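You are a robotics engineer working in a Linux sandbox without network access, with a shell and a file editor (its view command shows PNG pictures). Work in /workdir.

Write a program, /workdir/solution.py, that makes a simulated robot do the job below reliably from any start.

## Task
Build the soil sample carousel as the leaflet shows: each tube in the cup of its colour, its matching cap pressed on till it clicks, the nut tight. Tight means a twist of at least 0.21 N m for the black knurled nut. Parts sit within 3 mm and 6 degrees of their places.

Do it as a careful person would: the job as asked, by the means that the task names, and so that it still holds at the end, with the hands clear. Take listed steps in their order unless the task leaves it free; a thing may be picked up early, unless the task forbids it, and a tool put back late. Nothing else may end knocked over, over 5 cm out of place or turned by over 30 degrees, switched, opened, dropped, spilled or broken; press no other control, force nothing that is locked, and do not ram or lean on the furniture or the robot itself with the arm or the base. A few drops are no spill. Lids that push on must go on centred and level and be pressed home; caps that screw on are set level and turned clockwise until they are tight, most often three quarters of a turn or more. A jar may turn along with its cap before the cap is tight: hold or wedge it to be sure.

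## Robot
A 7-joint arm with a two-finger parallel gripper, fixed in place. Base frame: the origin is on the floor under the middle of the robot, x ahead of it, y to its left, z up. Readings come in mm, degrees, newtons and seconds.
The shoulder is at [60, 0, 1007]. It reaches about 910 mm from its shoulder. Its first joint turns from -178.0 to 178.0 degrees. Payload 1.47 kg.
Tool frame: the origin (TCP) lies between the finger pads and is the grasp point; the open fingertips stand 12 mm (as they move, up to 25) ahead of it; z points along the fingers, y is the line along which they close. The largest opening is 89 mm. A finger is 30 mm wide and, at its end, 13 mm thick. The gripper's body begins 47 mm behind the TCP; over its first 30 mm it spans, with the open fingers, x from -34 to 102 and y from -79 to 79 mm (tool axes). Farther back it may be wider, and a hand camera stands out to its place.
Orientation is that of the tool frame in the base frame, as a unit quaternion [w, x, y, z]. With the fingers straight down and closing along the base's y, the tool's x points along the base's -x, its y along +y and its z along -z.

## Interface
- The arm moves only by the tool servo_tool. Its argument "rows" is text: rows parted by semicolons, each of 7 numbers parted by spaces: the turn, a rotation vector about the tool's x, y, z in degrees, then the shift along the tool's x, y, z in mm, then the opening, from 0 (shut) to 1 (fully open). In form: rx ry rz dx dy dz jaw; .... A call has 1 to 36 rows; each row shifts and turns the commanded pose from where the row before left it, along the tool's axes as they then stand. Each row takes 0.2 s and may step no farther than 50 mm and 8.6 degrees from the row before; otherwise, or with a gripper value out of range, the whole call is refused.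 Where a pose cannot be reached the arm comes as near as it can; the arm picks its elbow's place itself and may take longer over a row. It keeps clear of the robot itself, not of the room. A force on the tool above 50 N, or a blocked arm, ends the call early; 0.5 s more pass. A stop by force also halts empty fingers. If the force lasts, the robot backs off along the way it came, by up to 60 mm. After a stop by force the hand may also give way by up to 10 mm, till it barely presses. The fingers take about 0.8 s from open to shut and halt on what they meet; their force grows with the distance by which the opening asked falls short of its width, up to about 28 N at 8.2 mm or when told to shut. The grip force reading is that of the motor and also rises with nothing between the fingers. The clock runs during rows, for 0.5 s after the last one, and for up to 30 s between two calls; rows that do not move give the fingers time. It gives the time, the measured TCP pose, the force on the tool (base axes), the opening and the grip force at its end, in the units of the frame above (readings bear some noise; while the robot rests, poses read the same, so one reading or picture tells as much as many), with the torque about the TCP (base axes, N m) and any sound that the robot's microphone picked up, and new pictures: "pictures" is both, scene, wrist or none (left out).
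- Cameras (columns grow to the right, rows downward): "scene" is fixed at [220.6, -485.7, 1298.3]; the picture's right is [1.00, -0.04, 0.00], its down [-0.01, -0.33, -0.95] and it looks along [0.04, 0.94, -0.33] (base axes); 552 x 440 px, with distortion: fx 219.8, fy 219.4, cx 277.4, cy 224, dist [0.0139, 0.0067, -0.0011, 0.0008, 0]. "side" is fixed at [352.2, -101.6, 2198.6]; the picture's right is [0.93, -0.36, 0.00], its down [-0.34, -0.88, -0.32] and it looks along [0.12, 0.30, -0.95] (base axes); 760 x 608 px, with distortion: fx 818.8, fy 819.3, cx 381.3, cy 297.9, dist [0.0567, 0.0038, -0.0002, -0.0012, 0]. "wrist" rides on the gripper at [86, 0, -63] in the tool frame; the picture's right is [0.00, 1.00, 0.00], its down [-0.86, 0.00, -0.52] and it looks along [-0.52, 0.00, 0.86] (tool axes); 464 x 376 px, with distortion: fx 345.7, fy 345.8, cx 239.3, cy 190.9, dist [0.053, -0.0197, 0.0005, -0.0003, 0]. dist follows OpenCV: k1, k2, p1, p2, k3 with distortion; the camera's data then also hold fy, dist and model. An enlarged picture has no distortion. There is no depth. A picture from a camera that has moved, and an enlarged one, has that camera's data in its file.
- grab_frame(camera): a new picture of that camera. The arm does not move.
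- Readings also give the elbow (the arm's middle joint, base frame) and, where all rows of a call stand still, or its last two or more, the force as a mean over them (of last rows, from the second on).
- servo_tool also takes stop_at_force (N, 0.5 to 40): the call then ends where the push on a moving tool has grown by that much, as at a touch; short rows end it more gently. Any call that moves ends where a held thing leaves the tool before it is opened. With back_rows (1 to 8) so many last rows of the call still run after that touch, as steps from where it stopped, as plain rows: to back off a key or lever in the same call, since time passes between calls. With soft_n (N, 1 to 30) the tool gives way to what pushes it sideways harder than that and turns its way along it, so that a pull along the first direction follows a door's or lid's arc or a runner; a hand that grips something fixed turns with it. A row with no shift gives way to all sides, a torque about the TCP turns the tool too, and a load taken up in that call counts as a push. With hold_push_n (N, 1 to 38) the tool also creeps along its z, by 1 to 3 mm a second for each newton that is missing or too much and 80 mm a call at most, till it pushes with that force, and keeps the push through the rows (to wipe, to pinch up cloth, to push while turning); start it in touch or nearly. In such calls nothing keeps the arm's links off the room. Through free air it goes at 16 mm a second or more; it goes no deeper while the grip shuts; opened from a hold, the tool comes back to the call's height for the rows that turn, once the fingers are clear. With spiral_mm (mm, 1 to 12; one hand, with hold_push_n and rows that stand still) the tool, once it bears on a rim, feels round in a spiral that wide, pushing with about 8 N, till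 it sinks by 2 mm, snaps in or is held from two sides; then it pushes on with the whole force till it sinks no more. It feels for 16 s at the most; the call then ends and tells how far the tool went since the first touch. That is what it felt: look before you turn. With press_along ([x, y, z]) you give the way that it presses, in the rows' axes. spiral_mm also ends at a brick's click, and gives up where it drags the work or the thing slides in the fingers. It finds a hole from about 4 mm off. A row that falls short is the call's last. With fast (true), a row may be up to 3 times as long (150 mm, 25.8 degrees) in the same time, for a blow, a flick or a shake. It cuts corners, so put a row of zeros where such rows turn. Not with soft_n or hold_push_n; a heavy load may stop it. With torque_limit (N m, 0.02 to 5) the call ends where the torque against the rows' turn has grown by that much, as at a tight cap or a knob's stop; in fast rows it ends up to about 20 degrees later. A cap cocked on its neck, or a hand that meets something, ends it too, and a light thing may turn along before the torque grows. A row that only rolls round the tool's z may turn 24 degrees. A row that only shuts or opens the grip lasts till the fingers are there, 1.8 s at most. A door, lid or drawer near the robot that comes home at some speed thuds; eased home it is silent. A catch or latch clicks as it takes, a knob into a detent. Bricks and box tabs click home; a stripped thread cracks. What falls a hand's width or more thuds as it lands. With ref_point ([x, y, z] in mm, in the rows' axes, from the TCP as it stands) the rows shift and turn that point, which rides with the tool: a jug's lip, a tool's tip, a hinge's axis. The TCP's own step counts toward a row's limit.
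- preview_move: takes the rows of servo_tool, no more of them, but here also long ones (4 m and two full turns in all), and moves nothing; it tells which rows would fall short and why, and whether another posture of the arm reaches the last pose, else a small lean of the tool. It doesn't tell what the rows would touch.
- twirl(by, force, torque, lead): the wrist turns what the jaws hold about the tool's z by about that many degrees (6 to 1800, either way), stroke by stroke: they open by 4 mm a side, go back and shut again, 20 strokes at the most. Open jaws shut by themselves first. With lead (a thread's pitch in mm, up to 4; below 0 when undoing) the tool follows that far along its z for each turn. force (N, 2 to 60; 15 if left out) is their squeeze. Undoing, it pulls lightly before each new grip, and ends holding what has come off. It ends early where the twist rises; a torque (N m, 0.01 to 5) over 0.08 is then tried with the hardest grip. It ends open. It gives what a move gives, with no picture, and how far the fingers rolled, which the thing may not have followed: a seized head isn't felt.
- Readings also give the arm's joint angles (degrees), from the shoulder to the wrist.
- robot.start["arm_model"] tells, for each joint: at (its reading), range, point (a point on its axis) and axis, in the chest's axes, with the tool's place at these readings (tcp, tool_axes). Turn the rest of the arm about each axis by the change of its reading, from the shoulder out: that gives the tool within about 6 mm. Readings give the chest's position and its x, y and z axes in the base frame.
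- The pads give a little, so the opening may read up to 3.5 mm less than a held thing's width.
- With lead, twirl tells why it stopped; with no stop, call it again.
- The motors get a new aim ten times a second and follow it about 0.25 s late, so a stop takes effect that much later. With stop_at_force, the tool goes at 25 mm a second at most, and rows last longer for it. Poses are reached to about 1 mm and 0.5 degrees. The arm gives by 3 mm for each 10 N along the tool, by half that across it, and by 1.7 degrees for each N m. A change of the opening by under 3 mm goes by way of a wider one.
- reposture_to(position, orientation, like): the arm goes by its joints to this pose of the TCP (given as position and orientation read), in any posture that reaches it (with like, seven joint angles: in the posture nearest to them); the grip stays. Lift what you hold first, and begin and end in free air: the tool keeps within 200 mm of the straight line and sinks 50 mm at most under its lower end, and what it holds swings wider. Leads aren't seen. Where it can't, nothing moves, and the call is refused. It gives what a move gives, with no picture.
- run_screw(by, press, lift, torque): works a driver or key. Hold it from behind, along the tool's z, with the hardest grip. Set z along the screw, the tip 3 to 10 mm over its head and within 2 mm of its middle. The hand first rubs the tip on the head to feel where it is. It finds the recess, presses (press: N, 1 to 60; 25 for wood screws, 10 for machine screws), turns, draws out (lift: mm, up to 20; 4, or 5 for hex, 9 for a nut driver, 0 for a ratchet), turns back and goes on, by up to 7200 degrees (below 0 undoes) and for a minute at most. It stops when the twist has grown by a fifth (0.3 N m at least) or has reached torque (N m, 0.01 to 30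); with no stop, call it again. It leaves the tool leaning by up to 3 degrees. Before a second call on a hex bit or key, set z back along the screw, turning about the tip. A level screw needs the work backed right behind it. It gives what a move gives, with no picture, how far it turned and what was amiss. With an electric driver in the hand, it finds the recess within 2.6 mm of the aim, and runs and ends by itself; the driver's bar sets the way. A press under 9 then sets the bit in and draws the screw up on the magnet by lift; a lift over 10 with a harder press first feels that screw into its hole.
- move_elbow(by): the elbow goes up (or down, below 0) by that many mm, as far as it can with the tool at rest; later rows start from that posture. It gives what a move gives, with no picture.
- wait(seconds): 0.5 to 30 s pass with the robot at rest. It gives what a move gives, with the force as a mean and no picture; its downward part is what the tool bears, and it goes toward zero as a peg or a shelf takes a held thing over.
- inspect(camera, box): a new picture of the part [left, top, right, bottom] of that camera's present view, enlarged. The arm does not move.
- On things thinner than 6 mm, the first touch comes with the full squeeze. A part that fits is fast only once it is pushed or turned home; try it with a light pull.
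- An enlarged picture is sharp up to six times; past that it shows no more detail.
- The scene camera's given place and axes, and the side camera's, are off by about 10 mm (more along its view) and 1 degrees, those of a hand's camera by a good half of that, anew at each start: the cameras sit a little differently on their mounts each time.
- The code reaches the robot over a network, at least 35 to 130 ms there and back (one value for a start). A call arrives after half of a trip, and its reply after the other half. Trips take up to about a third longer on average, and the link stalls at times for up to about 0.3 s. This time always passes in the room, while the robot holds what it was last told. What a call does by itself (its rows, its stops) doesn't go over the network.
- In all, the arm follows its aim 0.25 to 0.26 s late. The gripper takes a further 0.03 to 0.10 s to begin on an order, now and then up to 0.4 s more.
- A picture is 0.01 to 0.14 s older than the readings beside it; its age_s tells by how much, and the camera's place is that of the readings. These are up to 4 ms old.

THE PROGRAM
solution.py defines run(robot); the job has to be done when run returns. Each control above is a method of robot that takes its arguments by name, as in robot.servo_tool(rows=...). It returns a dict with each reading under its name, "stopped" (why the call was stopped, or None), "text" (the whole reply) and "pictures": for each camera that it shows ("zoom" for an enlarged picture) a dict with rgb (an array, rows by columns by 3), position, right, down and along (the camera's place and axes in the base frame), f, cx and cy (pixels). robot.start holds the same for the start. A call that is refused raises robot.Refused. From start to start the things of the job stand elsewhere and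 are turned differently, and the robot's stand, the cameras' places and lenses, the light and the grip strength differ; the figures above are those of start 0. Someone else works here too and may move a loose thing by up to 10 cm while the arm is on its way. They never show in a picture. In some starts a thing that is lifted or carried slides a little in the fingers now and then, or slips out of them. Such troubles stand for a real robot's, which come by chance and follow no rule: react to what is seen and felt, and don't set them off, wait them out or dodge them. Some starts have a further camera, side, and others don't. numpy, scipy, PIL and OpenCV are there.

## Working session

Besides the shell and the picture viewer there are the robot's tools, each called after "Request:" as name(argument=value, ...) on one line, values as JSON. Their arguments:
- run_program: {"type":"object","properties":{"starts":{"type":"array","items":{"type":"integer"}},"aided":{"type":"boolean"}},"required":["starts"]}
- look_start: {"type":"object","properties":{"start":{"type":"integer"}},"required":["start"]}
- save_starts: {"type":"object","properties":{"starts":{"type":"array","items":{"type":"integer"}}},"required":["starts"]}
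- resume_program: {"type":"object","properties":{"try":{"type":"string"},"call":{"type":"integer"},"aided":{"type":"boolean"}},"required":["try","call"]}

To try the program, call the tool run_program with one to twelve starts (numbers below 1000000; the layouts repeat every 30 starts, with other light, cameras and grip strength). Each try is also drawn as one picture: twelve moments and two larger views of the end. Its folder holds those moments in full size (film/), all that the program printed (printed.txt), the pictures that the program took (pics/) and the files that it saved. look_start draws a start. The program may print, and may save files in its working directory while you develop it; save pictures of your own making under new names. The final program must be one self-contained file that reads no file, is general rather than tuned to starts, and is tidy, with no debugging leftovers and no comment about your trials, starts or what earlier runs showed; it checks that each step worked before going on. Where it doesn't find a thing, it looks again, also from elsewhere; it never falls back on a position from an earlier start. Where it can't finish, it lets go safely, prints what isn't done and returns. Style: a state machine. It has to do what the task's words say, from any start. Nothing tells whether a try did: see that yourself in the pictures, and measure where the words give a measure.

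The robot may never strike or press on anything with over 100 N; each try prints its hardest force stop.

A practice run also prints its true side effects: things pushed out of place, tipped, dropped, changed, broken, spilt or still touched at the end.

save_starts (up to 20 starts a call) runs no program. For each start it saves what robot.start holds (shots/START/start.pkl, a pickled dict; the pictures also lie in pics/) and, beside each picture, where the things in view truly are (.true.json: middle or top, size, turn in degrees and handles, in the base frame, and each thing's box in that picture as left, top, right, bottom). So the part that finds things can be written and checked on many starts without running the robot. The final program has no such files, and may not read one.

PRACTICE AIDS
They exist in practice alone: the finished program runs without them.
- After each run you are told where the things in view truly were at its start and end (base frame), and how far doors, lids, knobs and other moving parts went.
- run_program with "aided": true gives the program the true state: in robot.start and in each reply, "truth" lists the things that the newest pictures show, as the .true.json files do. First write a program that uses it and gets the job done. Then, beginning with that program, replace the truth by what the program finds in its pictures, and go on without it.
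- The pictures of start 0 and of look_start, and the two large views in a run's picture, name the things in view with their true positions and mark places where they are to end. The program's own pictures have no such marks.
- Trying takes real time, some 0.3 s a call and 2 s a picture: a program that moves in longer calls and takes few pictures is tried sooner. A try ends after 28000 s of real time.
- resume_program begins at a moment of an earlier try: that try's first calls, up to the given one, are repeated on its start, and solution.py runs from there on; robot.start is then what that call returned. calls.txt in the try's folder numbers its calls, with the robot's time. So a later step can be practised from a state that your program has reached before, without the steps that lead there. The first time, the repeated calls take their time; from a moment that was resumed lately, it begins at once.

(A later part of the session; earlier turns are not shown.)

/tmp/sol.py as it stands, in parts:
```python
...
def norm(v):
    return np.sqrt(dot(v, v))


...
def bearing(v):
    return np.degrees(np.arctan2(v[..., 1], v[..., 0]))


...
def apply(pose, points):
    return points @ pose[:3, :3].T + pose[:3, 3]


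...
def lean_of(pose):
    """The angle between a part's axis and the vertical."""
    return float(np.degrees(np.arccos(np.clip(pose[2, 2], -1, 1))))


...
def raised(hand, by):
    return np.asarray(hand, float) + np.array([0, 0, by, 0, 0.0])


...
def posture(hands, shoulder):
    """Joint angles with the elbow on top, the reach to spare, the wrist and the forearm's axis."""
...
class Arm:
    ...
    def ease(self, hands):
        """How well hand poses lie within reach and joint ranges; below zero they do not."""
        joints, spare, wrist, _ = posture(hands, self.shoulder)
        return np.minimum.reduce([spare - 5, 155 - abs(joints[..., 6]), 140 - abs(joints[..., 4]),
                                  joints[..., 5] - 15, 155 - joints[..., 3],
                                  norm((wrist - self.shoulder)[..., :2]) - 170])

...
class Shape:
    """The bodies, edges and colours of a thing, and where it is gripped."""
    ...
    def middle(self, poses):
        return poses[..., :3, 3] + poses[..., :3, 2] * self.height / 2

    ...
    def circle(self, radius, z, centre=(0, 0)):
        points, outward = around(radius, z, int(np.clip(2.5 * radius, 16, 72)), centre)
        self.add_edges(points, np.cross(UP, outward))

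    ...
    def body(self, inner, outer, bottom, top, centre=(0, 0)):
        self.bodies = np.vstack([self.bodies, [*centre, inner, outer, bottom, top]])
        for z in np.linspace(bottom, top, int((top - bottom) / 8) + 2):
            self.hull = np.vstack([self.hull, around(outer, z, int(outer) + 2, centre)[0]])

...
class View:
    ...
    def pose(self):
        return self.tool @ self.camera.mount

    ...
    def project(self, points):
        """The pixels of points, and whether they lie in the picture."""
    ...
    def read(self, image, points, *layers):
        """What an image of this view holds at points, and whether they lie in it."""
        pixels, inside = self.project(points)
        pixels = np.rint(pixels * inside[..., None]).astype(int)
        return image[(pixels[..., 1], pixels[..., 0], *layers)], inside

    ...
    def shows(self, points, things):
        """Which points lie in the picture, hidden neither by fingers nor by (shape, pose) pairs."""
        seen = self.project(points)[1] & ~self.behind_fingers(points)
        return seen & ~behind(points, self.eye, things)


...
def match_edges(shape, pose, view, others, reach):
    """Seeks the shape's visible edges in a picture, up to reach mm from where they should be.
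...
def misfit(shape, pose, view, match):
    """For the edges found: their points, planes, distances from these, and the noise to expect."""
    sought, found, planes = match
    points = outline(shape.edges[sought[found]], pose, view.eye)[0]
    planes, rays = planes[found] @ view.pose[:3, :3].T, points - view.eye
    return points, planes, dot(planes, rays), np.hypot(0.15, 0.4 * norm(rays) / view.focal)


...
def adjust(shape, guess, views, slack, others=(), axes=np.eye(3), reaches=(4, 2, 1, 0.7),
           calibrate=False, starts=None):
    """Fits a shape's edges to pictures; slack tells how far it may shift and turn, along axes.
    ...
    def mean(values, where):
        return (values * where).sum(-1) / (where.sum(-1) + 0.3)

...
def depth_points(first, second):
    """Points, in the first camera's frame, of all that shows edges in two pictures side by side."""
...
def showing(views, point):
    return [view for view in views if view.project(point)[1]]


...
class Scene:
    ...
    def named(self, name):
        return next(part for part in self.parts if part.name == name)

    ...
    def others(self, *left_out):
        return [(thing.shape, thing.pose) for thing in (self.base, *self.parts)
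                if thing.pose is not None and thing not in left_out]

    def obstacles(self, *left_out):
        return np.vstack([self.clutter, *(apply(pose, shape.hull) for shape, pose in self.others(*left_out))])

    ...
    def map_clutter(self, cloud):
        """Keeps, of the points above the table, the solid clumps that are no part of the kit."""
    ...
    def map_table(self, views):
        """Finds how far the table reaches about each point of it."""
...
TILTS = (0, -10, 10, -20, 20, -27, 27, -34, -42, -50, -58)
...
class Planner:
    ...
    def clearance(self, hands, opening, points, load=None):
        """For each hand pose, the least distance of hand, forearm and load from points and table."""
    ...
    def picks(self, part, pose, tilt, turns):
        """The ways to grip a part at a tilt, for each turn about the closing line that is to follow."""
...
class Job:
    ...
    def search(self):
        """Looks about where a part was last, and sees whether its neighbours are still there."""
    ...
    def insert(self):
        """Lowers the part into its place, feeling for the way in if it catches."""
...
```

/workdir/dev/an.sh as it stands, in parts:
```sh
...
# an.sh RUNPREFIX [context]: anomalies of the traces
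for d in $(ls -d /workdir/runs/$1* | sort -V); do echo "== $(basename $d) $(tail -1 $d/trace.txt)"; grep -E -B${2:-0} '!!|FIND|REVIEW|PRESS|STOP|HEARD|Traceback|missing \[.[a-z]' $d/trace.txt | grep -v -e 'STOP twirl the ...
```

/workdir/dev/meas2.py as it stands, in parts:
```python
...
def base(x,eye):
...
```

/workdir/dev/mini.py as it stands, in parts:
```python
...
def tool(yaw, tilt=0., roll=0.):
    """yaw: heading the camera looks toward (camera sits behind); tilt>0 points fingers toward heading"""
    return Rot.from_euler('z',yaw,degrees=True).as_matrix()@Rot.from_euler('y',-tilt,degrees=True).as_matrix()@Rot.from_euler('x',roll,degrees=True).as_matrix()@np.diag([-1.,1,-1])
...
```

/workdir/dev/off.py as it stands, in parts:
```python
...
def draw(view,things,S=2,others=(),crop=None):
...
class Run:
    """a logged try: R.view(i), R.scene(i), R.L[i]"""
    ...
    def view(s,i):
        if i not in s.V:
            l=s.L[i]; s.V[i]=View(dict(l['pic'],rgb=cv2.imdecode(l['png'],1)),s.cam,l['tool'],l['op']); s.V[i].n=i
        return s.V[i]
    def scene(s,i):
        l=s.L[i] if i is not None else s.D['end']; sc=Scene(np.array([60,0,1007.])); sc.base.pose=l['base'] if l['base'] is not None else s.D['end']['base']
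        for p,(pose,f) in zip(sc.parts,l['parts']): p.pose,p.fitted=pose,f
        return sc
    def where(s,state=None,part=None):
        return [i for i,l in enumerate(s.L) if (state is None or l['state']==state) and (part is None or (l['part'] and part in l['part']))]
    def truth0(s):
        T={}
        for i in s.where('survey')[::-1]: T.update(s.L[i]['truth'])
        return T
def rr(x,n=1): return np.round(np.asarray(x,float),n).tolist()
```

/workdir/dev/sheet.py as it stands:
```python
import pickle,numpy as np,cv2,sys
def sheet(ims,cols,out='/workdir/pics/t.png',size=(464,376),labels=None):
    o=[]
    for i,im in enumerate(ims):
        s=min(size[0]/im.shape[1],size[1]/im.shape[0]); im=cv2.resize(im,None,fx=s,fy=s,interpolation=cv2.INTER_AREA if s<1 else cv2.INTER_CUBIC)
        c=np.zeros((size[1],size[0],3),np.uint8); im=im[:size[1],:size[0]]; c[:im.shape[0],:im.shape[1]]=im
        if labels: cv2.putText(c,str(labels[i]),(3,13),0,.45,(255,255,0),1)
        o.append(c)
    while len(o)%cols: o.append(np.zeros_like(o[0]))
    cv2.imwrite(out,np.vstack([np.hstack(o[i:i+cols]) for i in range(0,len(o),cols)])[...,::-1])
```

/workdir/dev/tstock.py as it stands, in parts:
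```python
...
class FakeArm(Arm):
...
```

```bash
cd /workdir/dev && cat > /tmp/a.py <<'E'
import sys; sys.path.insert(0,'/workdir/dev')
from tstock import *
ims=[]
for name,i,pn in (('016_start15',65,'blue tube'),('016_start18',69,'red tube'),('016_start16',66,'blue tube')):
    R=Run(name); n=R.where('calibrate')[0]; V=[R.view(k) for k in range(n)]; sc=R.scene(40)
    cloud=np.vstack([apply(a.pose,depth_points(a,b)) for a,b in zip(V[::2],V[1::2])]); sc.map_clutter(cloud); sc.map_table(V); cl,fs=sc.clutter,sc.floor_space
    sc=R.scene(i-1); sc.clutter,sc.floor_space=cl,fs; p=sc.named(pn); pickle.dump(sc,open('/tmp/stuck_%s.pkl'%name,'wb'))
    print(name,rr(p.shape.middle(p.pose)),'foot dir',rr(bearing(-p.pose[:3,2])),lean_of(p.pose),'az',bearing(p.pose[:3,3]-sc.shoulder),R.truth0()[pn])
    pl=Planner(FakeArm(),sc)
    for turns in (uprights, lambda slant: [90.0 * round(slant / 90)]):
      for tilt in TILTS:
        for hands,slant in pl.picks(p,p.pose,tilt,turns):
            pts=sc.obstacles(p); print('  ',rr(hands[0],0),slant,'ease',rr(pl.arm.ease(hands)),rr(pl.arm.ease(raised(hands,90))),'gap',rr(pl.clearance(hands,36,pts)),'noclut',rr(pl.clearance(hands,36,pts[len(cl):]))) if tilt in (0,20,-20) else 0
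    im=np.zeros((400,400,3),np.uint8); c=p.shape.middle(p.pose); px=lambda q:(int(200-(q[1]-c[1])),int(200-(q[0]-c[0])))
    for q in sc.clutter[np.argsort(sc.clutter[:,2])]: h=min(255,int((q[2]-740)*3)); cv2.circle(im,px(q),2,(h,160,255-h),-1)
    for q in sc.obstacles()[len(sc.clutter):]: cv2.circle(im,px(q),0,(255,255,255),-1)
    ims.append(im); v=min(showing(V,c),key=lambda v:norm(v.project(c)[0]-v.centre)); ims.append(v.rgb)
sheet(ims[::2]+ims[1::2],3,size=(420,400))
E
export OMP_NUM_THREADS=1 OPENBLAS_NUM_THREADS=1; python /tmp/a.py
```

```text
016_start15 [451.9, 287.6, 752.7] foot dir 44.1 89.9696748595972 az 36.825614715940134 {'name': 'blue sample tube', 'centre': [452.0, 288.0, 753.0], 'size': [26.0, 26.0, 75.0], 'yaw': -46.0, 'tilt': 90, 'foot_top_z': [734.0, 771.0]}
   [429.0, 265.0, 771.0, 44.0, 20.0] 0.0 ease [-2.2] [-7.2] gap [0.1] noclut [0.1]
   [432.0, 268.0, 775.0, 44.0, 0.0] 90.0 ease [-16.7] [-16.7] gap [0.1] noclut [0.1]
   [432.0, 268.0, 775.0, 224.0, 0.0] -90.0 ease [16.9] [27.0] gap [-13.1] noclut [-13.1]
   [475.0, 310.0, 771.0, 44.0, -20.0] 90.0 ease [-19.9] [-19.4] gap [-35.4] noclut [-35.4]
   [429.0, 265.0, 771.0, 224.0, -20.0] -90.0 ease [-2.2] [0.9] gap [0.1] noclut [0.1]
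   [429.0, 265.0, 771.0, 44.0, 20.0] 90.0 ease [-2.2] [-7.2] gap [0.1] noclut [0.1]
   [475.0, 310.0, 771.0, 224.0, 20.0] -90.0 ease [52.7] [63.8] gap [-35.4] noclut [-35.4]
016_start18 [348.8, 479.4, 752.7] foot dir -121.6 92.08817706414588 az 58.96895919411138 {'name': 'red sample tube', 'centre': [349.0, 480.0, 753.0], 'size': [26.0, 26.0, 75.0], 'yaw': -32.0, 'tilt': 90, 'foot_top_z': [735.0, 771.0]}
   [334.0, 456.0, 776.0, -122.0, 0.0] 90.0 ease [23.5] [35.8] gap [-4.8] noclut [26.8]
   [334.0, 456.0, 776.0, 58.0, 0.0] -90.0 ease [-24.4] [-24.4] gap [-4.8] noclut [26.8]
   [332.0, 451.0, 772.0, -122.0, -20.0] 90.0 ease [-10.6] [3.4] gap [-4.6] noclut [30.4]
   [367.0, 509.0, 770.0, 58.0, -20.0] -90.0 ease [-24.6] [-24.6] gap [-3.6] noclut [27.1]
   [367.0, 509.0, 770.0, -122.0, 20.0] 90.0 ease [36.2] [26.5] gap [-3.6] noclut [27.1]
   [332.0, 451.0, 772.0, 58.0, 20.0] -90.0 ease [-20.0] [-23.9] gap [-4.6] noclut [30.4]
016_start16 [291.4, 498.3, 753.3] foot dir -83.2 90.71678376772293 az 62.90409010180846 {'name': 'blue sample tube', 'centre': [292.0, 499.0, 753.0], 'size': [26.0, 26.0, 75.0], 'yaw': -173.0, 'tilt': 90, 'foot_top_z': [738.0, 768.0]}
   [288.0, 531.0, 771.0, -83.0, 20.0] 0.0 ease [58.2] [53.7] gap [-3.9] noclut [21.6]
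   [295.0, 471.0, 776.0, -83.0, 0.0] 90.0 ease [22.9] [35.4] gap [-4.1] noclut [8.0]
   [295.0, 471.0, 776.0, 97.0, 0.0] -90.0 ease [8.3] [8.3] gap [-4.1] noclut [8.0]
   [295.0, 466.0, 772.0, -83.0, -20.0] 90.0 ease [1.2] [12.1] gap [-8.1] noclut [-8.1]
   [288.0, 531.0, 771.0, 97.0, -20.0] -90.0 ease [-2.5] [-1.0] gap [-3.9] noclut [21.6]
   [288.0, 531.0, 771.0, -83.0, 20.0] 90.0 ease [58.2] [53.7] gap [-3.9] noclut [21.6]
   [295.0, 466.0, 772.0, 97.0, 20.0] -90.0 ease [1.2] [12.1] gap [-8.1] noclut [-8.1]
```

View /workdir/pics/t.png

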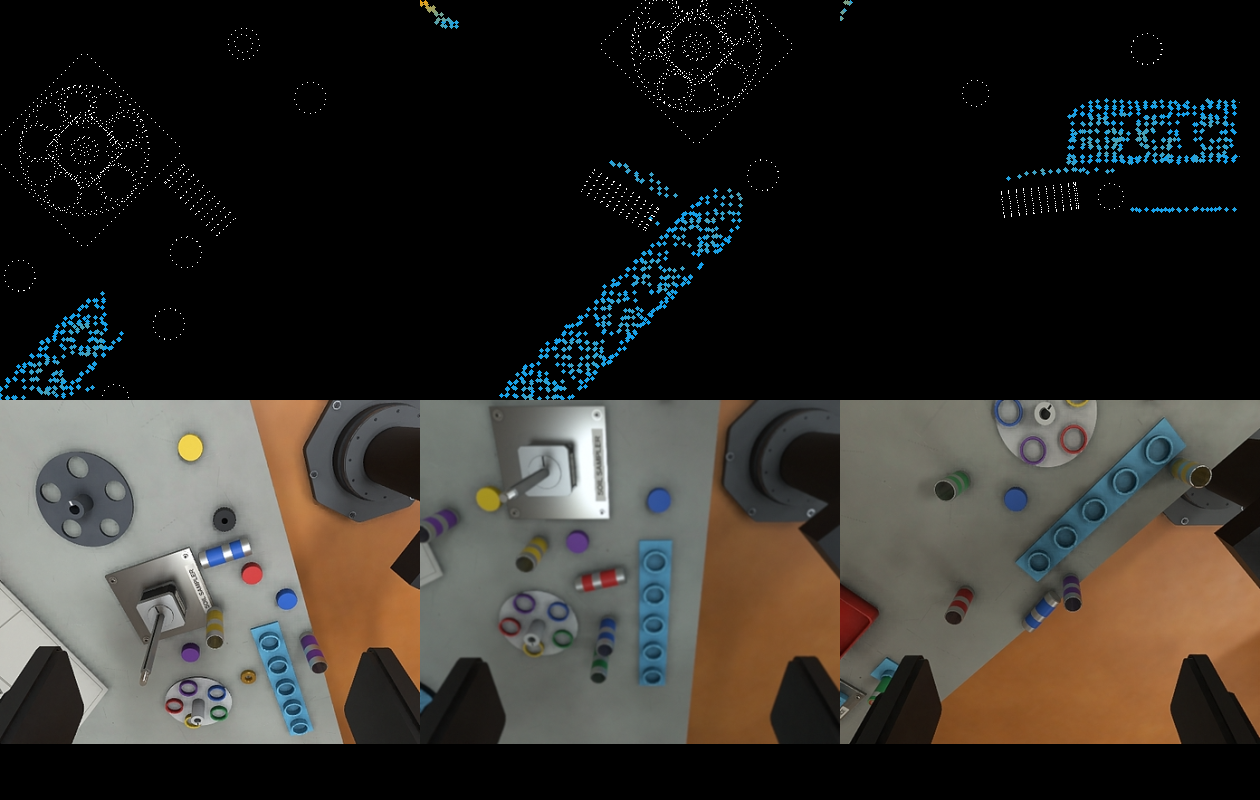

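```bash
cd /workdir/dev && cat > /tmp/a.py <<'E'
import sys; sys.path.insert(0,'/workdir/dev')
from off import *
R=Run('016_start15'); m=R.D['start']['arm_model']; print(m['range'],m['at'])
for h in ([429,265,771,44,20],[429,265,771,224,-20],[432,268,775,44,0],[499,467,960,250,-10]):
    j,s,w,f=posture(np.array(h,float),np.array([60,0,1007.])); print(rr(j,0),rr(s),rr(w,0))
E
python /tmp/a.py; cd ..; for s in 3 16; do grep -B7 -A12 'short of its' runs/016_start$s/trace.txt | cut -c1-150 | sed -e 's/  */ /g' -e 's/ cpu[0-9.]*//'; echo; done; grep -B2 -A5 'purple tube is not' runs/016_start16/trace.txt | cut -c1-150;  grep -B3 -A3 'REVIEW' runs/016_start18/trace.txt | cut -c1-150; grep -B3 -A6 'show well' runs/016_start13/trace.txt | cut -c1-150; grep -h twist runs/016*/trace.txt | grep -v STOP | tr -s ' ' | tr '\n' ';'
```

```text
[[-175.0, 175.0], [-116.0, 118.0], [-175.0, 175.0], [-3.0, 181.0], [-175.0, 175.0], [-95.0, 178.0], [-175.0, 175.0]] [52.18, -4.76, 0.62, 83.21, 0.05, 101.55, -127.19]
[44.0, 21.0, 0.0, 127.0, 0.0, 13.0, 58.0] 245.9 [351.0, 279.0, 1017.0]
[44.0, 21.0, 0.0, 127.0, 0.0, 13.0, -122.0] 245.9 [351.0, 279.0, 1017.0]
[36.0, 17.0, 0.0, 131.0, 0.0, 32.0, 172.0] 266.0 [370.0, 224.0, 1022.0]
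[45.0, 27.0, 0.0, 84.0, 5.0, 60.0, -27.0] 90.7 [429.0, 375.0, 1191.0]
 773 c474 v80 approach blue cap 
 783 c479 v81 grasp blue cap op 30.9 f28
 789 c482 v81 carry blue cap 
 hold ok=True e0.98 c0.92 d[-0.16, -0.0, 0.08] rot[0.0, 0.2, 0.0] err [-0.4, 0.2, -0.2] tilt 0
 fitted blue tube e0.80 c0.94 n137 off [-1.2, 1.2, 0.0]
 792 c485 v81 align blue cap 
 PRESS at left 7.5 10 ['spiral_mm'] went [1.0, 3.0, -0.5]: 
 811 c487 v82 insert blue cap left 7.0 heard !! Trouble('the blue cap stops 7 mm short of its place')
 812 c488 v82 recover blue cap 
 816 c491 v82 carry blue cap 
 hold ok=True e1.00 c0.92 d[-0.07, -0.0, 0.07] rot[-0.0, 0.1, -0.0] err [0.3, 0.5, -0.6] tilt 0
 fitted blue tube e0.81 c0.94 n129 off [-1.4, 0.2, 0.2]
 819 c494 v82 align blue cap 
 PRESS at left 7.5 10 ['spiral_mm'] went [-0.7, -3.1, -8.0]: stopped in row 3: it sank and bears again, or is held from two sides; 
 831 c498 v83 insert blue cap left -0.3 heard snap
 834 c500 v83 release blue cap 
 fitted blue cap e0.94 c0.98 n66 off [-0.4, 0.1, -1.0]
 836 c503 v83 check blue cap off [-0.4, 0.1, -1.0] yaw 0.0 lean 0.4
 836 c503 v84 choose purple cap pick [642.0, 180.0, 767.0, 80.0, 0.0] m12.9 
 sight e1.00 c0.98 n66 mark9.0 moved [-0.3, 0.2, 0.0] lean 0 err [-0.1, -0.6, 0.1] 0

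1026 c670 v124 approach purple cap 
1036 c675 v125 grasp purple cap op 30.7 f28
1048 c679 v125 carry purple cap 
 hold ok=True e1.00 c0.98 d[1.04, -0.02, -1.58] rot[0.0, 2.5, -0.3] err [-1.2, 0.7, 1.2] tilt 0
 fitted purple tube e0.93 c0.59 n137 off [-0.9, -0.2, 0.0]
1050 c682 v125 align purple cap 
 PRESS at left 9.7 10 ['spiral_mm'] went [3.1, 2.4, -1.2]: 
1069 c684 v126 insert purple cap left 8.5 heard !! Trouble('the purple cap stops 9 mm short of its place')
1070 c685 v126 recover purple cap 
1073 c688 v126 carry purple cap 
 hold ok=True e1.00 c0.85 d[-0.05, -0.0, -0.01] rot[0.0, 0.1, 0.0] err [-1.1, 0.6, 0.9] tilt 2
 fitted purple tube e0.79 c0.87 n135 off [0.6, 0.5, 0.4]
1076 c691 v126 align purple cap 
1080 c694 v127 insert purple cap left 1.4 heard snap
1082 c696 v127 release purple cap 
 fitted purple cap e0.94 c0.86 n67 off [1.4, 0.2, 1.2]
1084 c699 v127 check purple cap off [1.4, 0.2, 1.2] yaw -0.0 lean 0.2
1084 c699 v128 choose red cap pick [624.0, 277.0, 767.0, 90.0, 0.0] m13.1 
 sight e0.98 c0.98 n66 mark9.0 moved [0.0, -0.3, 0.0] lean 0 err [-0.0, -0.4, -0.0] 0
1097 c705 v128 approach red cap 

 546 c348 v65 choose    purple tube cpu1.3 pick [295.0, 427.0, 817.0, 0.0, 0.0] m12.4 spot [448.0, 476.0] slant 0 h120
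       sight e0.99 c0.46 n171 mark9.0 moved [-0.1, 0.7, 0.0] lean 0 err [-0.3, 0.1, 0.3] 0
 559 c354 v65 approach  purple tube cpu0.2  !! Trouble('the purple tube is not where it was')
 560 c355 v66 recover   purple tube cpu0.0 
 560 c355 v66 choose    purple tube cpu0.0 
       FIND purple tube ([294.0, 428.0, 777.0], 0) truth ([295.0, 428.0, 777.0], 0)
 577 c369 v66 search    purple tube cpu1.9 
 577 c369 v69 choose    purple tube cpu1.6 pick [294.0, 428.0, 817.0, 120.0, 0.0] m12.4 spot [448.0, 476.0] slant 0 h120
1450 c954 v197 approach  purple cap  cpu0.2 
1450 c954 v198 choose    purple cap  cpu3.4 pick [352.0, 384.0, 771.0, 350.0, 27.0] m2.7 spot [544.0, 196.0] slant 90 h320
       sight e0.80 c0.98 n66 mark9.0 moved [-0.2, 0.0, -14.3] lean 0 err [-0.2, 0.4, 0.1] 0
       REVIEW lost nut [724.0, 179.0, 750.0] truth [724.0, 178.0, 750.0]
1458 c959 v198 approach  purple cap  cpu0.3 
1458 c959 v199 choose    nut         cpu0.0 
       FIND nut ([724.0, 179.0, 750.0], 0) truth ([724.0, 178.0, 750.0], 0)
1350 c893 v141 grasp     nut         cpu0.0 op 30.9 f28
1354 c896 v141 carry     nut         cpu0.0 
       hold ok=False e0.97 c0.27 d[0.0, 0.0, 0.0] rot[0.0, 0.0, 0.0] err [0.6, -0.4, -0.0] tilt 1
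1355 c898 v141 align     nut         cpu0.1  !! Trouble('the nut does not show well between the fingers')
1356 c899 v142 recover   nut         cpu0.0 
1359 c902 v142 carry     nut         cpu0.0 
       hold ok=True e0.92 c0.71 d[0.0, 0.0, 0.01] rot[0.0, -0.0, 0.0] err [-0.3, -0.8, -0.4] tilt 1
1361 c905 v142 align     nut         cpu0.2 
1363 c906 v143 insert    nut         cpu0.0 left -0.0 heard 
       twirl 1000.0 [539.8, -120.1, 940.8] [0.02, -0.03, -0.02]
 twist 0.275 after 2 rows; twist 0.360 after 3 rows; twist 0.325 after 2 rows; twist 0.395 after 5 rows; twist 0.310 after 8 rows; twist 0.340 after 2 rows; twist 0.375 after 4 rows; twist 0.365 after 2 rows;
```

```bash
cd /workdir/dev && cat > /tmp/a.py <<'E'
import sys; sys.path.insert(0,'/workdir/dev')
from off import *
ims=[]
R=Run('016_start3'); sc=R.scene(82); p=sc.named('blue tube'); v=R.view(81); ims.append(draw(v,[(p.shape,p.pose)],4,sc.others(p),crop=1.3)); print(R.L[81]['truth']['blue tube'],rr(p.shape.middle(p.pose)),lean_of(p.pose))
R=Run('016_start16'); sc=R.scene(126); p=sc.named('purple tube'); v=R.view(125); ims.append(draw(v,[(p.shape,p.pose)],4,sc.others(p),crop=1.3)); print(R.L[125]['truth']['purple tube'],rr(p.shape.middle(p.pose)),lean_of(p.pose))
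sc=R.scene(65); p=sc.named('purple tube'); ims.append(draw(R.view(65),[(p.shape,p.pose)],4,crop=1.6))
R=Run('016_start13'); 
for i,n in ((141,'nut'),(68,'yellow tube')):
    p=R.scene(i).named(n); v=R.view(i); ims.append(draw(v,[(p.shape,v.tool@R.L[i]['hold'])],4,crop=2))
R=Run('016_start18'); p=R.scene(198).named('nut'); ims.append(R.view(198).rgb); print(R.view(198).project(p.pose[:3,3]))
sheet(ims,3,size=(420,420))
E
python /tmp/a.py
```

```text
{'name': 'blue sample tube', 'centre': [508.0, 449.0, 842.0], 'size': [26.0, 26.0, 75.0], 'yaw': 139.0, 'tilt': 0, 'foot_top_z': [805.0, 880.0]} [508.1, 449.7, 842.4] 0.3862954055333257
{'name': 'purple sample tube', 'centre': [475.0, 124.0, 842.0], 'size': [26.0, 26.0, 75.0], 'yaw': -86.0, 'tilt': 0, 'foot_top_z': [805.0, 880.0]} [474.7, 123.6, 842.2] 0.36341621564827903
(array([142.37974851, 298.95259153]), np.True_)
```

View /workdir/pics/t.png

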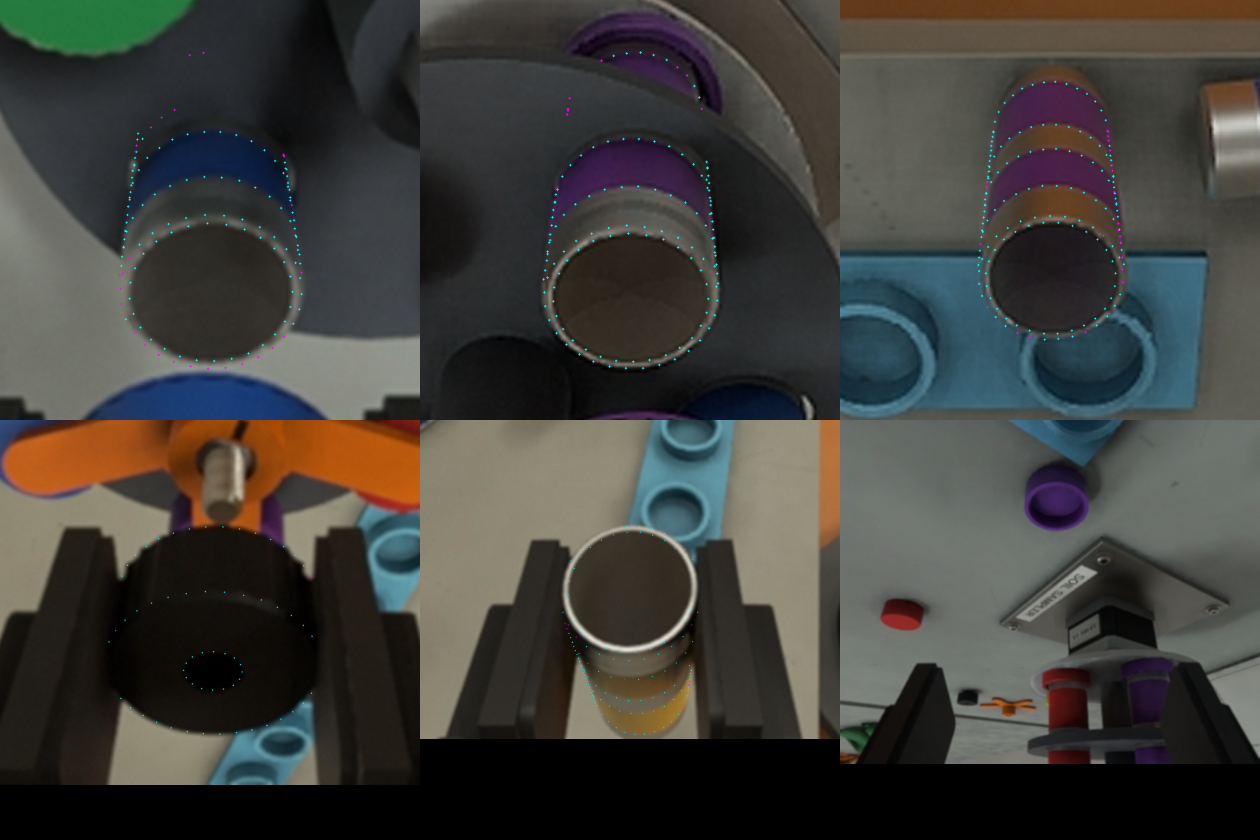

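```bash
cd /workdir && cat > /tmp/b.py <<'E'
import re,glob,numpy as np,sys
for f in sorted(glob.glob('runs/%s*/trace.txt'%sys.argv[1])):
    L=open(f).read().split('\n'); last=None; out=[]; pr=[]
    for i,l in enumerate(L):
        m=re.search(r'hold ok=(\w+) e([\d.]+) c([\d.]+) d(\[.*?\]) rot(\[.*?\]) err (\[.*?\]) tilt (\d+)',l)
        if m:
            d,r,e=(np.array(eval(m.group(k))) for k in (4,5,6)); nxt=next(x for x in L[i+1:] if re.match(r' *\d+ c\d+',x)); nm=' '.join(nxt.split('cpu')[0].split()[3:])
            if (np.linalg.norm(d)>1.3 or abs(r[1])>1.5 or float(m.group(2))<.8) and 'set_down yellow tube' not in nm: out.append('%s e%s d%s r%s err%s t%s'%(nm,m.group(2),d.round(1).tolist(),r.tolist(),e.tolist(),m.group(7)))
        m=re.search(r'PRESS at left ([\d.]+) .* went (\[.*?\])',l)
        if m: nxt=next(x for x in L[i+1:] if re.match(r' *\d+ c\d+',x)); pr.append('%s %s %s'%(' '.join(nxt.split('cpu')[0].split()[4:]),m.group(1),m.group(2)))
    print(f.split('/')[1],'| '.join(pr)); [print('    ',o) for o in out]
E
python /tmp/b.py 016
```

```text
016_start11 collar 50.2 [-1.2, 0.3, -53.7]| yellow cap 8.0 [-2.8, -2.7, -8.4]| purple cap 6.7 [-2.1, -0.1, -7.9]
     align yellow cap e1.00 d[0.5, 0.1, -0.9] r[-0.0, 1.9, 0.5] err[-0.7, -0.9, 0.5] t0
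016_start13 star 17.3 [-1.3, 0.2, -17.2]
     align yellow tube e0.93 d[0.6, -0.0, 1.2] r[-0.0, -0.0, 0.9] err[-0.6, -0.8, 0.4] t0
     set_down green tube e0.53 d[0.0, 0.0, 0.0] r[0.0, 0.0, 0.0] err[0.1, -1.1, -6.9] t169
016_start14 green cap 7.4 [-2.1, 2.0, -8.5]
     set_down green tube e0.91 d[0.9, -0.0, -1.4] r[0.0, -0.4, -0.1] err[-0.9, -0.4, 1.9] t0
016_start15 collar 50.3 [-0.8, -0.5, -53.8]| yellow tube 7.5 [-0.7, -1.9, -8.3]
016_start16 purple cap 9.7 [3.1, 2.4, -1.2]
     align purple cap e1.00 d[1.0, -0.0, -1.6] r[0.0, 2.5, -0.3] err[-1.2, 0.7, 1.2] t0
016_start17 cup plate 35.0 [-0.6, 0.3, -38.7]| green tube 43.6 [-4.6, -1.6, -44.3]| green cap 8.1 [1.4, -0.5, -8.7]| red cap 7.5 [0.3, 0.1, -7.9]
     align green cap e1.00 d[0.5, -0.2, -0.5] r[0.0, 2.1, -0.7] err[1.1, -0.4, 0.0] t0
016_start18 collar 51.6 [-0.6, -0.8, -55.2]| cup plate 32.4 [-0.5, -0.6, -35.9]| blue cap 6.0 [0.8, 1.5, -7.1]
     align cup plate e0.97 d[-0.5, 0.0, 6.3] r[0.0, -0.1, 0.7] err[-0.6, 0.3, -0.3] t0
     align purple tube e0.89 d[-0.1, 0.0, 3.0] r[-0.0, 0.1, 0.2] err[-0.4, -0.6, 0.0] t0
016_start2 
     align yellow tube e0.98 d[0.8, 0.0, 14.4] r[0.0, -0.5, -1.5] err[0.2, -0.8, 1.2] t0
016_start3 blue cap 7.5 [1.0, 3.0, -0.5]| blue cap 7.5 [-0.7, -3.1, -8.0]
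016_start5 
016_start6 cup plate 32.7 [-0.5, -0.5, -36.5]| star 17.5 [-0.2, -0.5, -17.2]
016_start9 collar 51.1 [-0.1, -0.1, -55.1]| blue cap 7.4 [0.7, 1.8, -8.3]| star 5.1 [-1.0, -0.8, -4.9]
     align green cap e0.98 d[-0.0, 0.1, -0.1] r[0.0, 1.8, -0.1] err[0.4, -0.2, 0.4] t0
     align star e0.99 d[-0.2, 0.1, 4.9] r[0.1, -0.4, -3.8] err[3.1, 2.9, 0.3] t0
```

```bash
cd /workdir && grep -A32 'green tube slipped' runs/016_start13/trace.txt | grep -v -e ' recover ' | cut -c1-150 | sed -e 's/  */ /g' -e 's/ cpu[0-9.]*//' | head -34; grep -A6 -e 'cup plate slipped' -e 'purple cap slipped' runs/016_start9/trace.txt | cut -c1-150 | sed -e 's/  */ /g' -e 's/ cpu[0-9.]*//'; grep -h -B1 'slipped' runs/01[56]*/trace.txt | grep STOP | sed -e 's/.*in row/row/' -e 's/: the held.* one//'
```

```text
 807 c543 v96 carry green tube !! Trouble('the green tube slipped out of the fingers')
 809 c545 v96 choose green tube 
 FIND green tube ([576.0, 257.0, 754.0], 87) truth ([577.0, 250.0, 753.0], 90)
 833 c563 v96 search green tube 
 833 c563 v100 choose green tube pick [574.0, 224.0, 773.0, 86.0, 20.0] m11.9 spot [576.0, 228.0] slant 0 h310
 sight e0.58 c0.90 n175 mark9.0 moved [1.7, -0.3, -7.1] lean 81 err [0.9, 7.2, -2.8] 0
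 846 c569 v100 approach green tube 
 846 c569 v101 choose green tube pick [576.0, 226.0, 773.0, 86.0, 10.0] m12.0 spot [576.0, 228.0] slant 0 h100
 sight e0.57 c0.90 n175 mark9.0 moved [-0.1, -1.2, -1.1] lean 79 err [1.0, 6.2, -2.7] 0
 851 c575 v101 approach green tube 
 861 c580 v102 grasp green tube op 26.2 f28
 hold ok=False e0.53 c0.52 d[0.0, 0.0, 0.0] rot[0.0, 0.0, 0.0] err [0.1, -1.1, -6.9] tilt 169
 876 c588 v102 set_down green tube 
 876 c588 v103 choose green tube 
 FIND green tube ([574.0, 236.0, 777.0], 180) truth ([574.0, 236.0, 777.0], 180)
 893 c602 v103 search green tube 
 893 c602 v106 choose green tube pick [581.0, 223.0, 813.0, 120.0, 27.0] m13.5 spot [584.0, 220.0] slant 90 h100
 sight e0.93 c0.99 n127 mark9.0 moved [-0.1, 0.8, 0.0] lean 180 err [-0.5, 0.4, -0.0] 0
 903 c608 v106 approach green tube 
 913 c613 v107 grasp green tube op 25.6 f28
 hold ok=True e0.99 c0.99 d[-0.03, -0.07, 0.13] rot[0.0, -0.2, 0.1] err [0.3, -0.2, -1.0] tilt 90
 928 c622 v107 set_down green tube 
 928 c622 v108 choose green tube pick [590.0, 188.0, 771.0, 100.0, 20.0] m11.2 spot [592.0, 188.0] slant 0 h100
 sight e0.89 c0.99 n175 mark9.0 moved [0.5, 2.9, -1.3] lean 90 err [0.4, 1.9, -1.9] 0
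 936 c627 v108 approach green tube 
 945 c632 v109 grasp green tube op 25.8 f28
 hold ok=True e0.96 c0.76 d[-0.37, -0.03, -0.89] rot[-0.2, -0.2, 0.1] err [-0.2, -1.2, -1.9] tilt 0
 960 c640 v109 set_down green tube 
 960 c640 v110 choose green tube pick [592.0, 188.0, 817.0, 80.0, 0.0] m12.9 
 sight e0.81 c0.98 n175 mark9.0 moved [0.1, 0.8, 0.0] lean 0 err [0.0, 0.8, -0.0] 0
 966 c645 v110 approach green tube 
 976 c650 v111 grasp green tube op 25.5 f28
 318 c206 v48 grasp cup plate op 0.2 f23 !! Trouble('the cup plate slipped out of the fingers')
 320 c208 v48 recover cup plate 
 320 c208 v48 choose cup plate 
 FIND cup plate ([418.0, 565.0, 762.0], 0) truth ([418.0, 565.0, 762.0], 0)
 337 c222 v48 search cup plate 
 337 c222 v51 choose cup plate pick [418.0, 565.0, 792.0, 130.0, 0.0] m13.4 
 sight e0.95 c0.99 n528 mark9.0 moved [0.3, -0.3, 0.0] lean 0 err [0.5, -0.5, 0.1] 0
--
 752 c477 v82 carry purple cap !! Trouble('the purple cap slipped out of the fingers')
 754 c479 v82 recover purple cap 
 754 c479 v82 choose purple cap 
 FIND purple cap ([660.0, 169.0, 747.0], 0) truth ([660.0, 168.0, 747.0], 0)
 770 c493 v82 search purple cap 
 770 c493 v85 choose purple cap pick [660.0, 169.0, 767.0, 160.0, 0.0] m13.0 
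 sight e0.89 c0.98 n66 mark9.0 moved [-0.0, -0.4, 0.0] lean 0 err [-0.2, 0.3, 0.2] 0
row 6 [642.3, -129.1, 939.6]
row 3 [379.6, 366.9, 940.0]
row 5: the force on the tool passed its limit at 50 N (the readings are from after the stop); the commanded pose is now the measured one [486.1, 363.5, 938.6]
row 10 [607.8, -241.1, 962.5]
row 7 [407.7, 364.6, 907.1]
row 8 [538.9, -120.0, 995.0]
row 14 [461.1, 426.7, 948.9]
row 8 [640.9, 174.4, 979.0]
row 4 [417.5, 565.2, 883.1]
row 7 [656.5, 183.8, 981.2]
```

```bash
cd /workdir/dev && cat > /tmp/a.py <<'E'
import sys; sys.path.insert(0,'/workdir/dev')
from off import *
for name,pn,idx,ref in (('016_start2','blue cap',(79,80,81,82,83,86,90,94),82),('016_start18','purple cap',(182,183,184,185,186,187),186)):
    R=Run(name); p=R.scene(ref).named(pn); V=[R.view(i) for i in idx]; pose=adjust(p.shape,p.pose,V,(2,2,0,0,0,0),reaches=(1,.7,.7))
    for r,zs in ((13.2,np.arange(9,14.1,.5)),(12.6,np.arange(9,14.1,.5))):
        out=[]
        for z in zs:
            s=Shape(16,14.3); s.body(13.3,15.6,0,14.3); s.circle(r,z); g=[]
            for v in V:
                m=match_edges(s,pose,v,[],1.0); g+=list(abs(misfit(s,pose,v,m)[2]))+[1.]*int((~m[1]).sum())
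            out.append('%.1f:%.2f'%(z,np.mean(np.minimum(g,1))))
        print(name,r,' '.join(out))
E
export OMP_NUM_THREADS=1 OPENBLAS_NUM_THREADS=1; python /tmp/a.py
cat > /tmp/c.py <<'E'
import sys; sys.path.insert(0,'/workdir/dev')
from off import *
import multiprocessing as mp
def one(name):
    R=Run(name); n=R.where('calibrate')[0]; V=[R.view(k) for k in range(n)]; sc=R.scene(R.where('approach')[0])
    clouds=[apply(a.pose,depth_points(a,b)) for a,b in zip(V[::2],V[1::2])]; pickle.dump((sc,clouds),open('/tmp/cl_%s.pkl'%name,'wb'))
with mp.Pool(2) as p: p.map(one,['016_start%d'%k for k in (2,3,5,6,9,11,13,14,15,16,17,18)],1)
E
python /tmp/c.py
cat > /tmp/d.py <<'E'
import sys; sys.path.insert(0,'/workdir/dev')
from off import *
ims=[]
for k in (3,9,16,18,11,15):
    sc,clouds=pickle.load(open('/tmp/cl_016_start%d.pkl'%k,'rb')); sc.map_clutter(np.vstack(clouds)); P=sc.clutter
    wit=sum(cKDTree(c[c[:,2]>sc.table+5]).query(P,distance_upper_bound=6)[0]<6 for c in clouds)
    im=np.zeros((420,520,3),np.uint8); a=np.radians(bearing(sc.base.pose[:3,3]-sc.shoulder)); M=np.array([[np.sin(a),-np.cos(a)],[-np.cos(a),-np.sin(a)]]); px=lambda q:tuple((M@(q[:2]-sc.spindle)/2+[260,290]).astype(int).tolist())
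    for i in np.argsort(wit): cv2.circle(im,px(P[i]),1,[(255,0,0),(255,0,0),(255,200,0),(0,200,0),(60,120,255)][min(wit[i],4)],-1)
    for q in sc.obstacles()[len(sc.clutter):]: cv2.circle(im,px(q),0,(255,255,255),-1)
    ims.append(im)
sheet(ims,3,size=(520,420))
E
python /tmp/d.py
```

```text
016_start2 13.2 9.0:0.44 9.5:0.48 10.0:0.49 10.5:0.53 11.0:0.60 11.5:0.67 12.0:0.71 12.5:0.74 13.0:0.74 13.5:0.74 14.0:0.73
016_start2 12.6 9.0:0.55 9.5:0.57 10.0:0.64 10.5:0.69 11.0:0.73 11.5:0.75 12.0:0.74 12.5:0.75 13.0:0.74 13.5:0.68 14.0:0.70
016_start18 13.2 9.0:0.62 9.5:0.67 10.0:0.71 10.5:0.73 11.0:0.74 11.5:0.72 12.0:0.73 12.5:0.75 13.0:0.76 13.5:0.76 14.0:0.77
016_start18 12.6 9.0:0.69 9.5:0.70 10.0:0.71 10.5:0.69 11.0:0.72 11.5:0.75 12.0:0.77 12.5:0.78 13.0:0.80 13.5:0.83 14.0:0.84
```

View /workdir/pics/t.png

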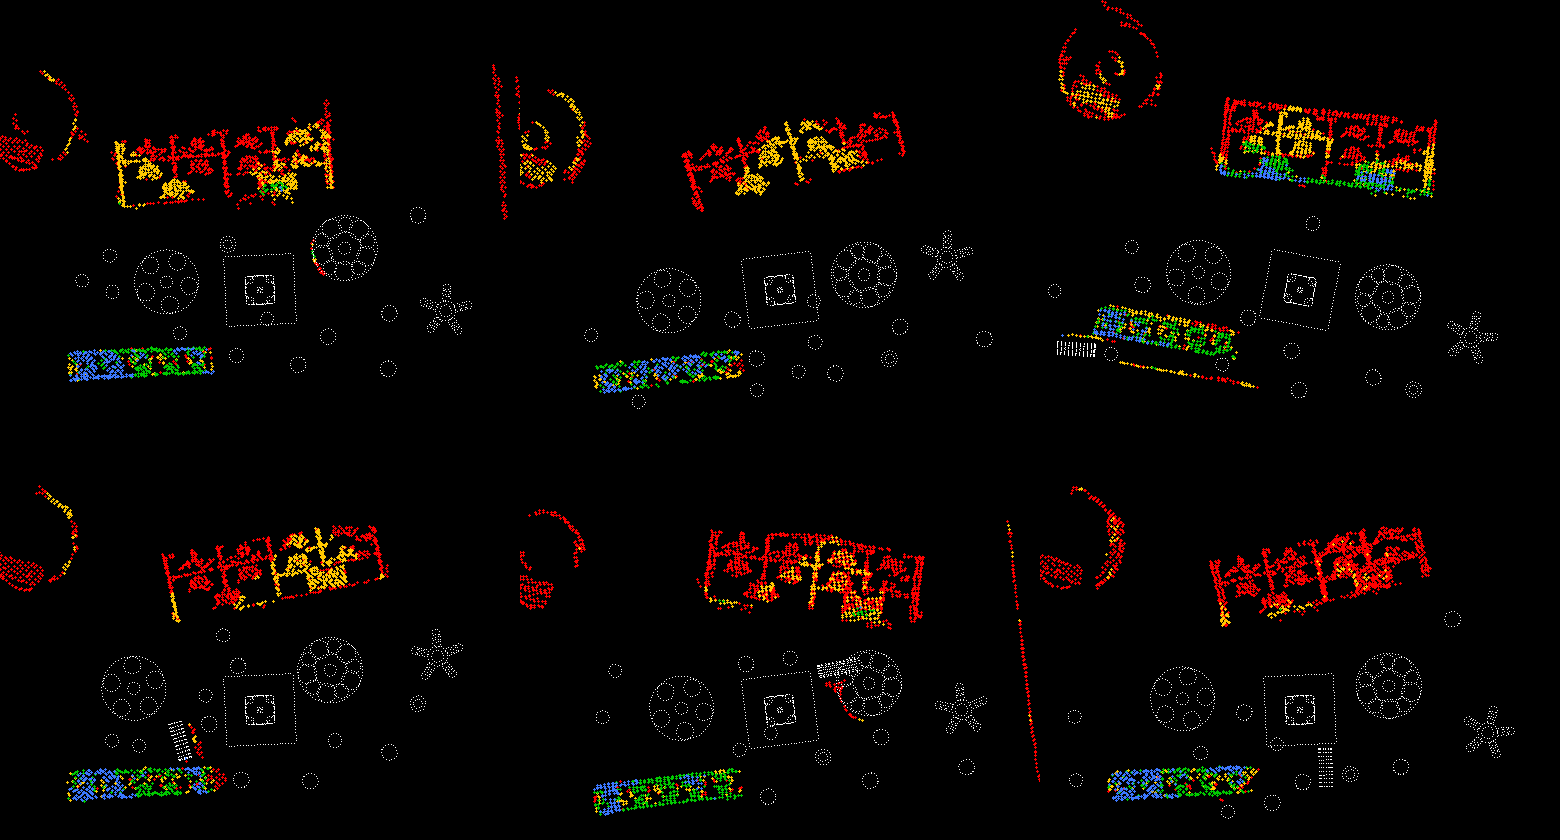

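```bash
cd /workdir/dev && cat > /tmp/d.py <<'E'
import sys; sys.path.insert(0,'/workdir/dev')
from off import *
ims=[]
for k in (3,9,16,18,11,15):
    sc,clouds=pickle.load(open('/tmp/cl_016_start%d.pkl'%k,'rb')); sc.map_clutter(np.vstack(clouds)); P=sc.clutter
    R=Run('016_start%d'%k); V=[R.view(i) for i in range(R.where('calibrate')[0])]
    seen=np.zeros(len(P)); bare=seen.copy()
    for v in V:
        col,ins=v.read(cv2.GaussianBlur(v.rgb,(0,0),1.0)/v.camera.ground,P); d=norm(v.read(v.directions,P)[0]); ins=v.shows(P,sc.others())
        pale=(np.ptp(col,axis=1)<.15*col.max(1))&(col.mean(1)>.5)
        seen+=ins; bare+=ins&(d<.15)
    sh=bare/np.maximum(seen,1)
    im=np.zeros((420,520,3),np.uint8); a=np.radians(bearing(sc.base.pose[:3,3]-sc.shoulder)); M=np.array([[np.sin(a),-np.cos(a)],[-np.cos(a),-np.sin(a)]]); px=lambda q:tuple((M@(q[:2]-sc.spindle)/2+[260,290]).astype(int).tolist())
    for i in np.argsort(-sh): cv2.circle(im,px(P[i]),1,[(60,120,255),(0,200,0),(255,200,0),(255,0,0)][min(int(sh[i]/.15),3)],-1)
    for q in sc.obstacles()[len(sc.clutter):]: cv2.circle(im,px(q),0,(255,255,255),-1)
    ims.append(im)
sheet(ims,3,size=(520,420))
E
export OMP_NUM_THREADS=1 OPENBLAS_NUM_THREADS=1; python /tmp/d.py; sed -i 's/np.arange(9,14.1,.5)/np.arange(6,10.1,.5)/g' /tmp/a.py; python /tmp/a.py
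```

```text
016_start2 13.2 6.0:0.47 6.5:0.39 7.0:0.29 7.5:0.28 8.0:0.35 8.5:0.42 9.0:0.44 9.5:0.48 10.0:0.49
016_start2 12.6 6.0:0.32 6.5:0.33 7.0:0.42 7.5:0.51 8.0:0.54 8.5:0.55 9.0:0.55 9.5:0.57 10.0:0.64
016_start18 13.2 6.0:0.85 6.5:0.78 7.0:0.68 7.5:0.58 8.0:0.55 8.5:0.58 9.0:0.62 9.5:0.67 10.0:0.71
016_start18 12.6 6.0:0.58 6.5:0.51 7.0:0.50 7.5:0.53 8.0:0.58 8.5:0.65 9.0:0.69 9.5:0.70 10.0:0.71
```

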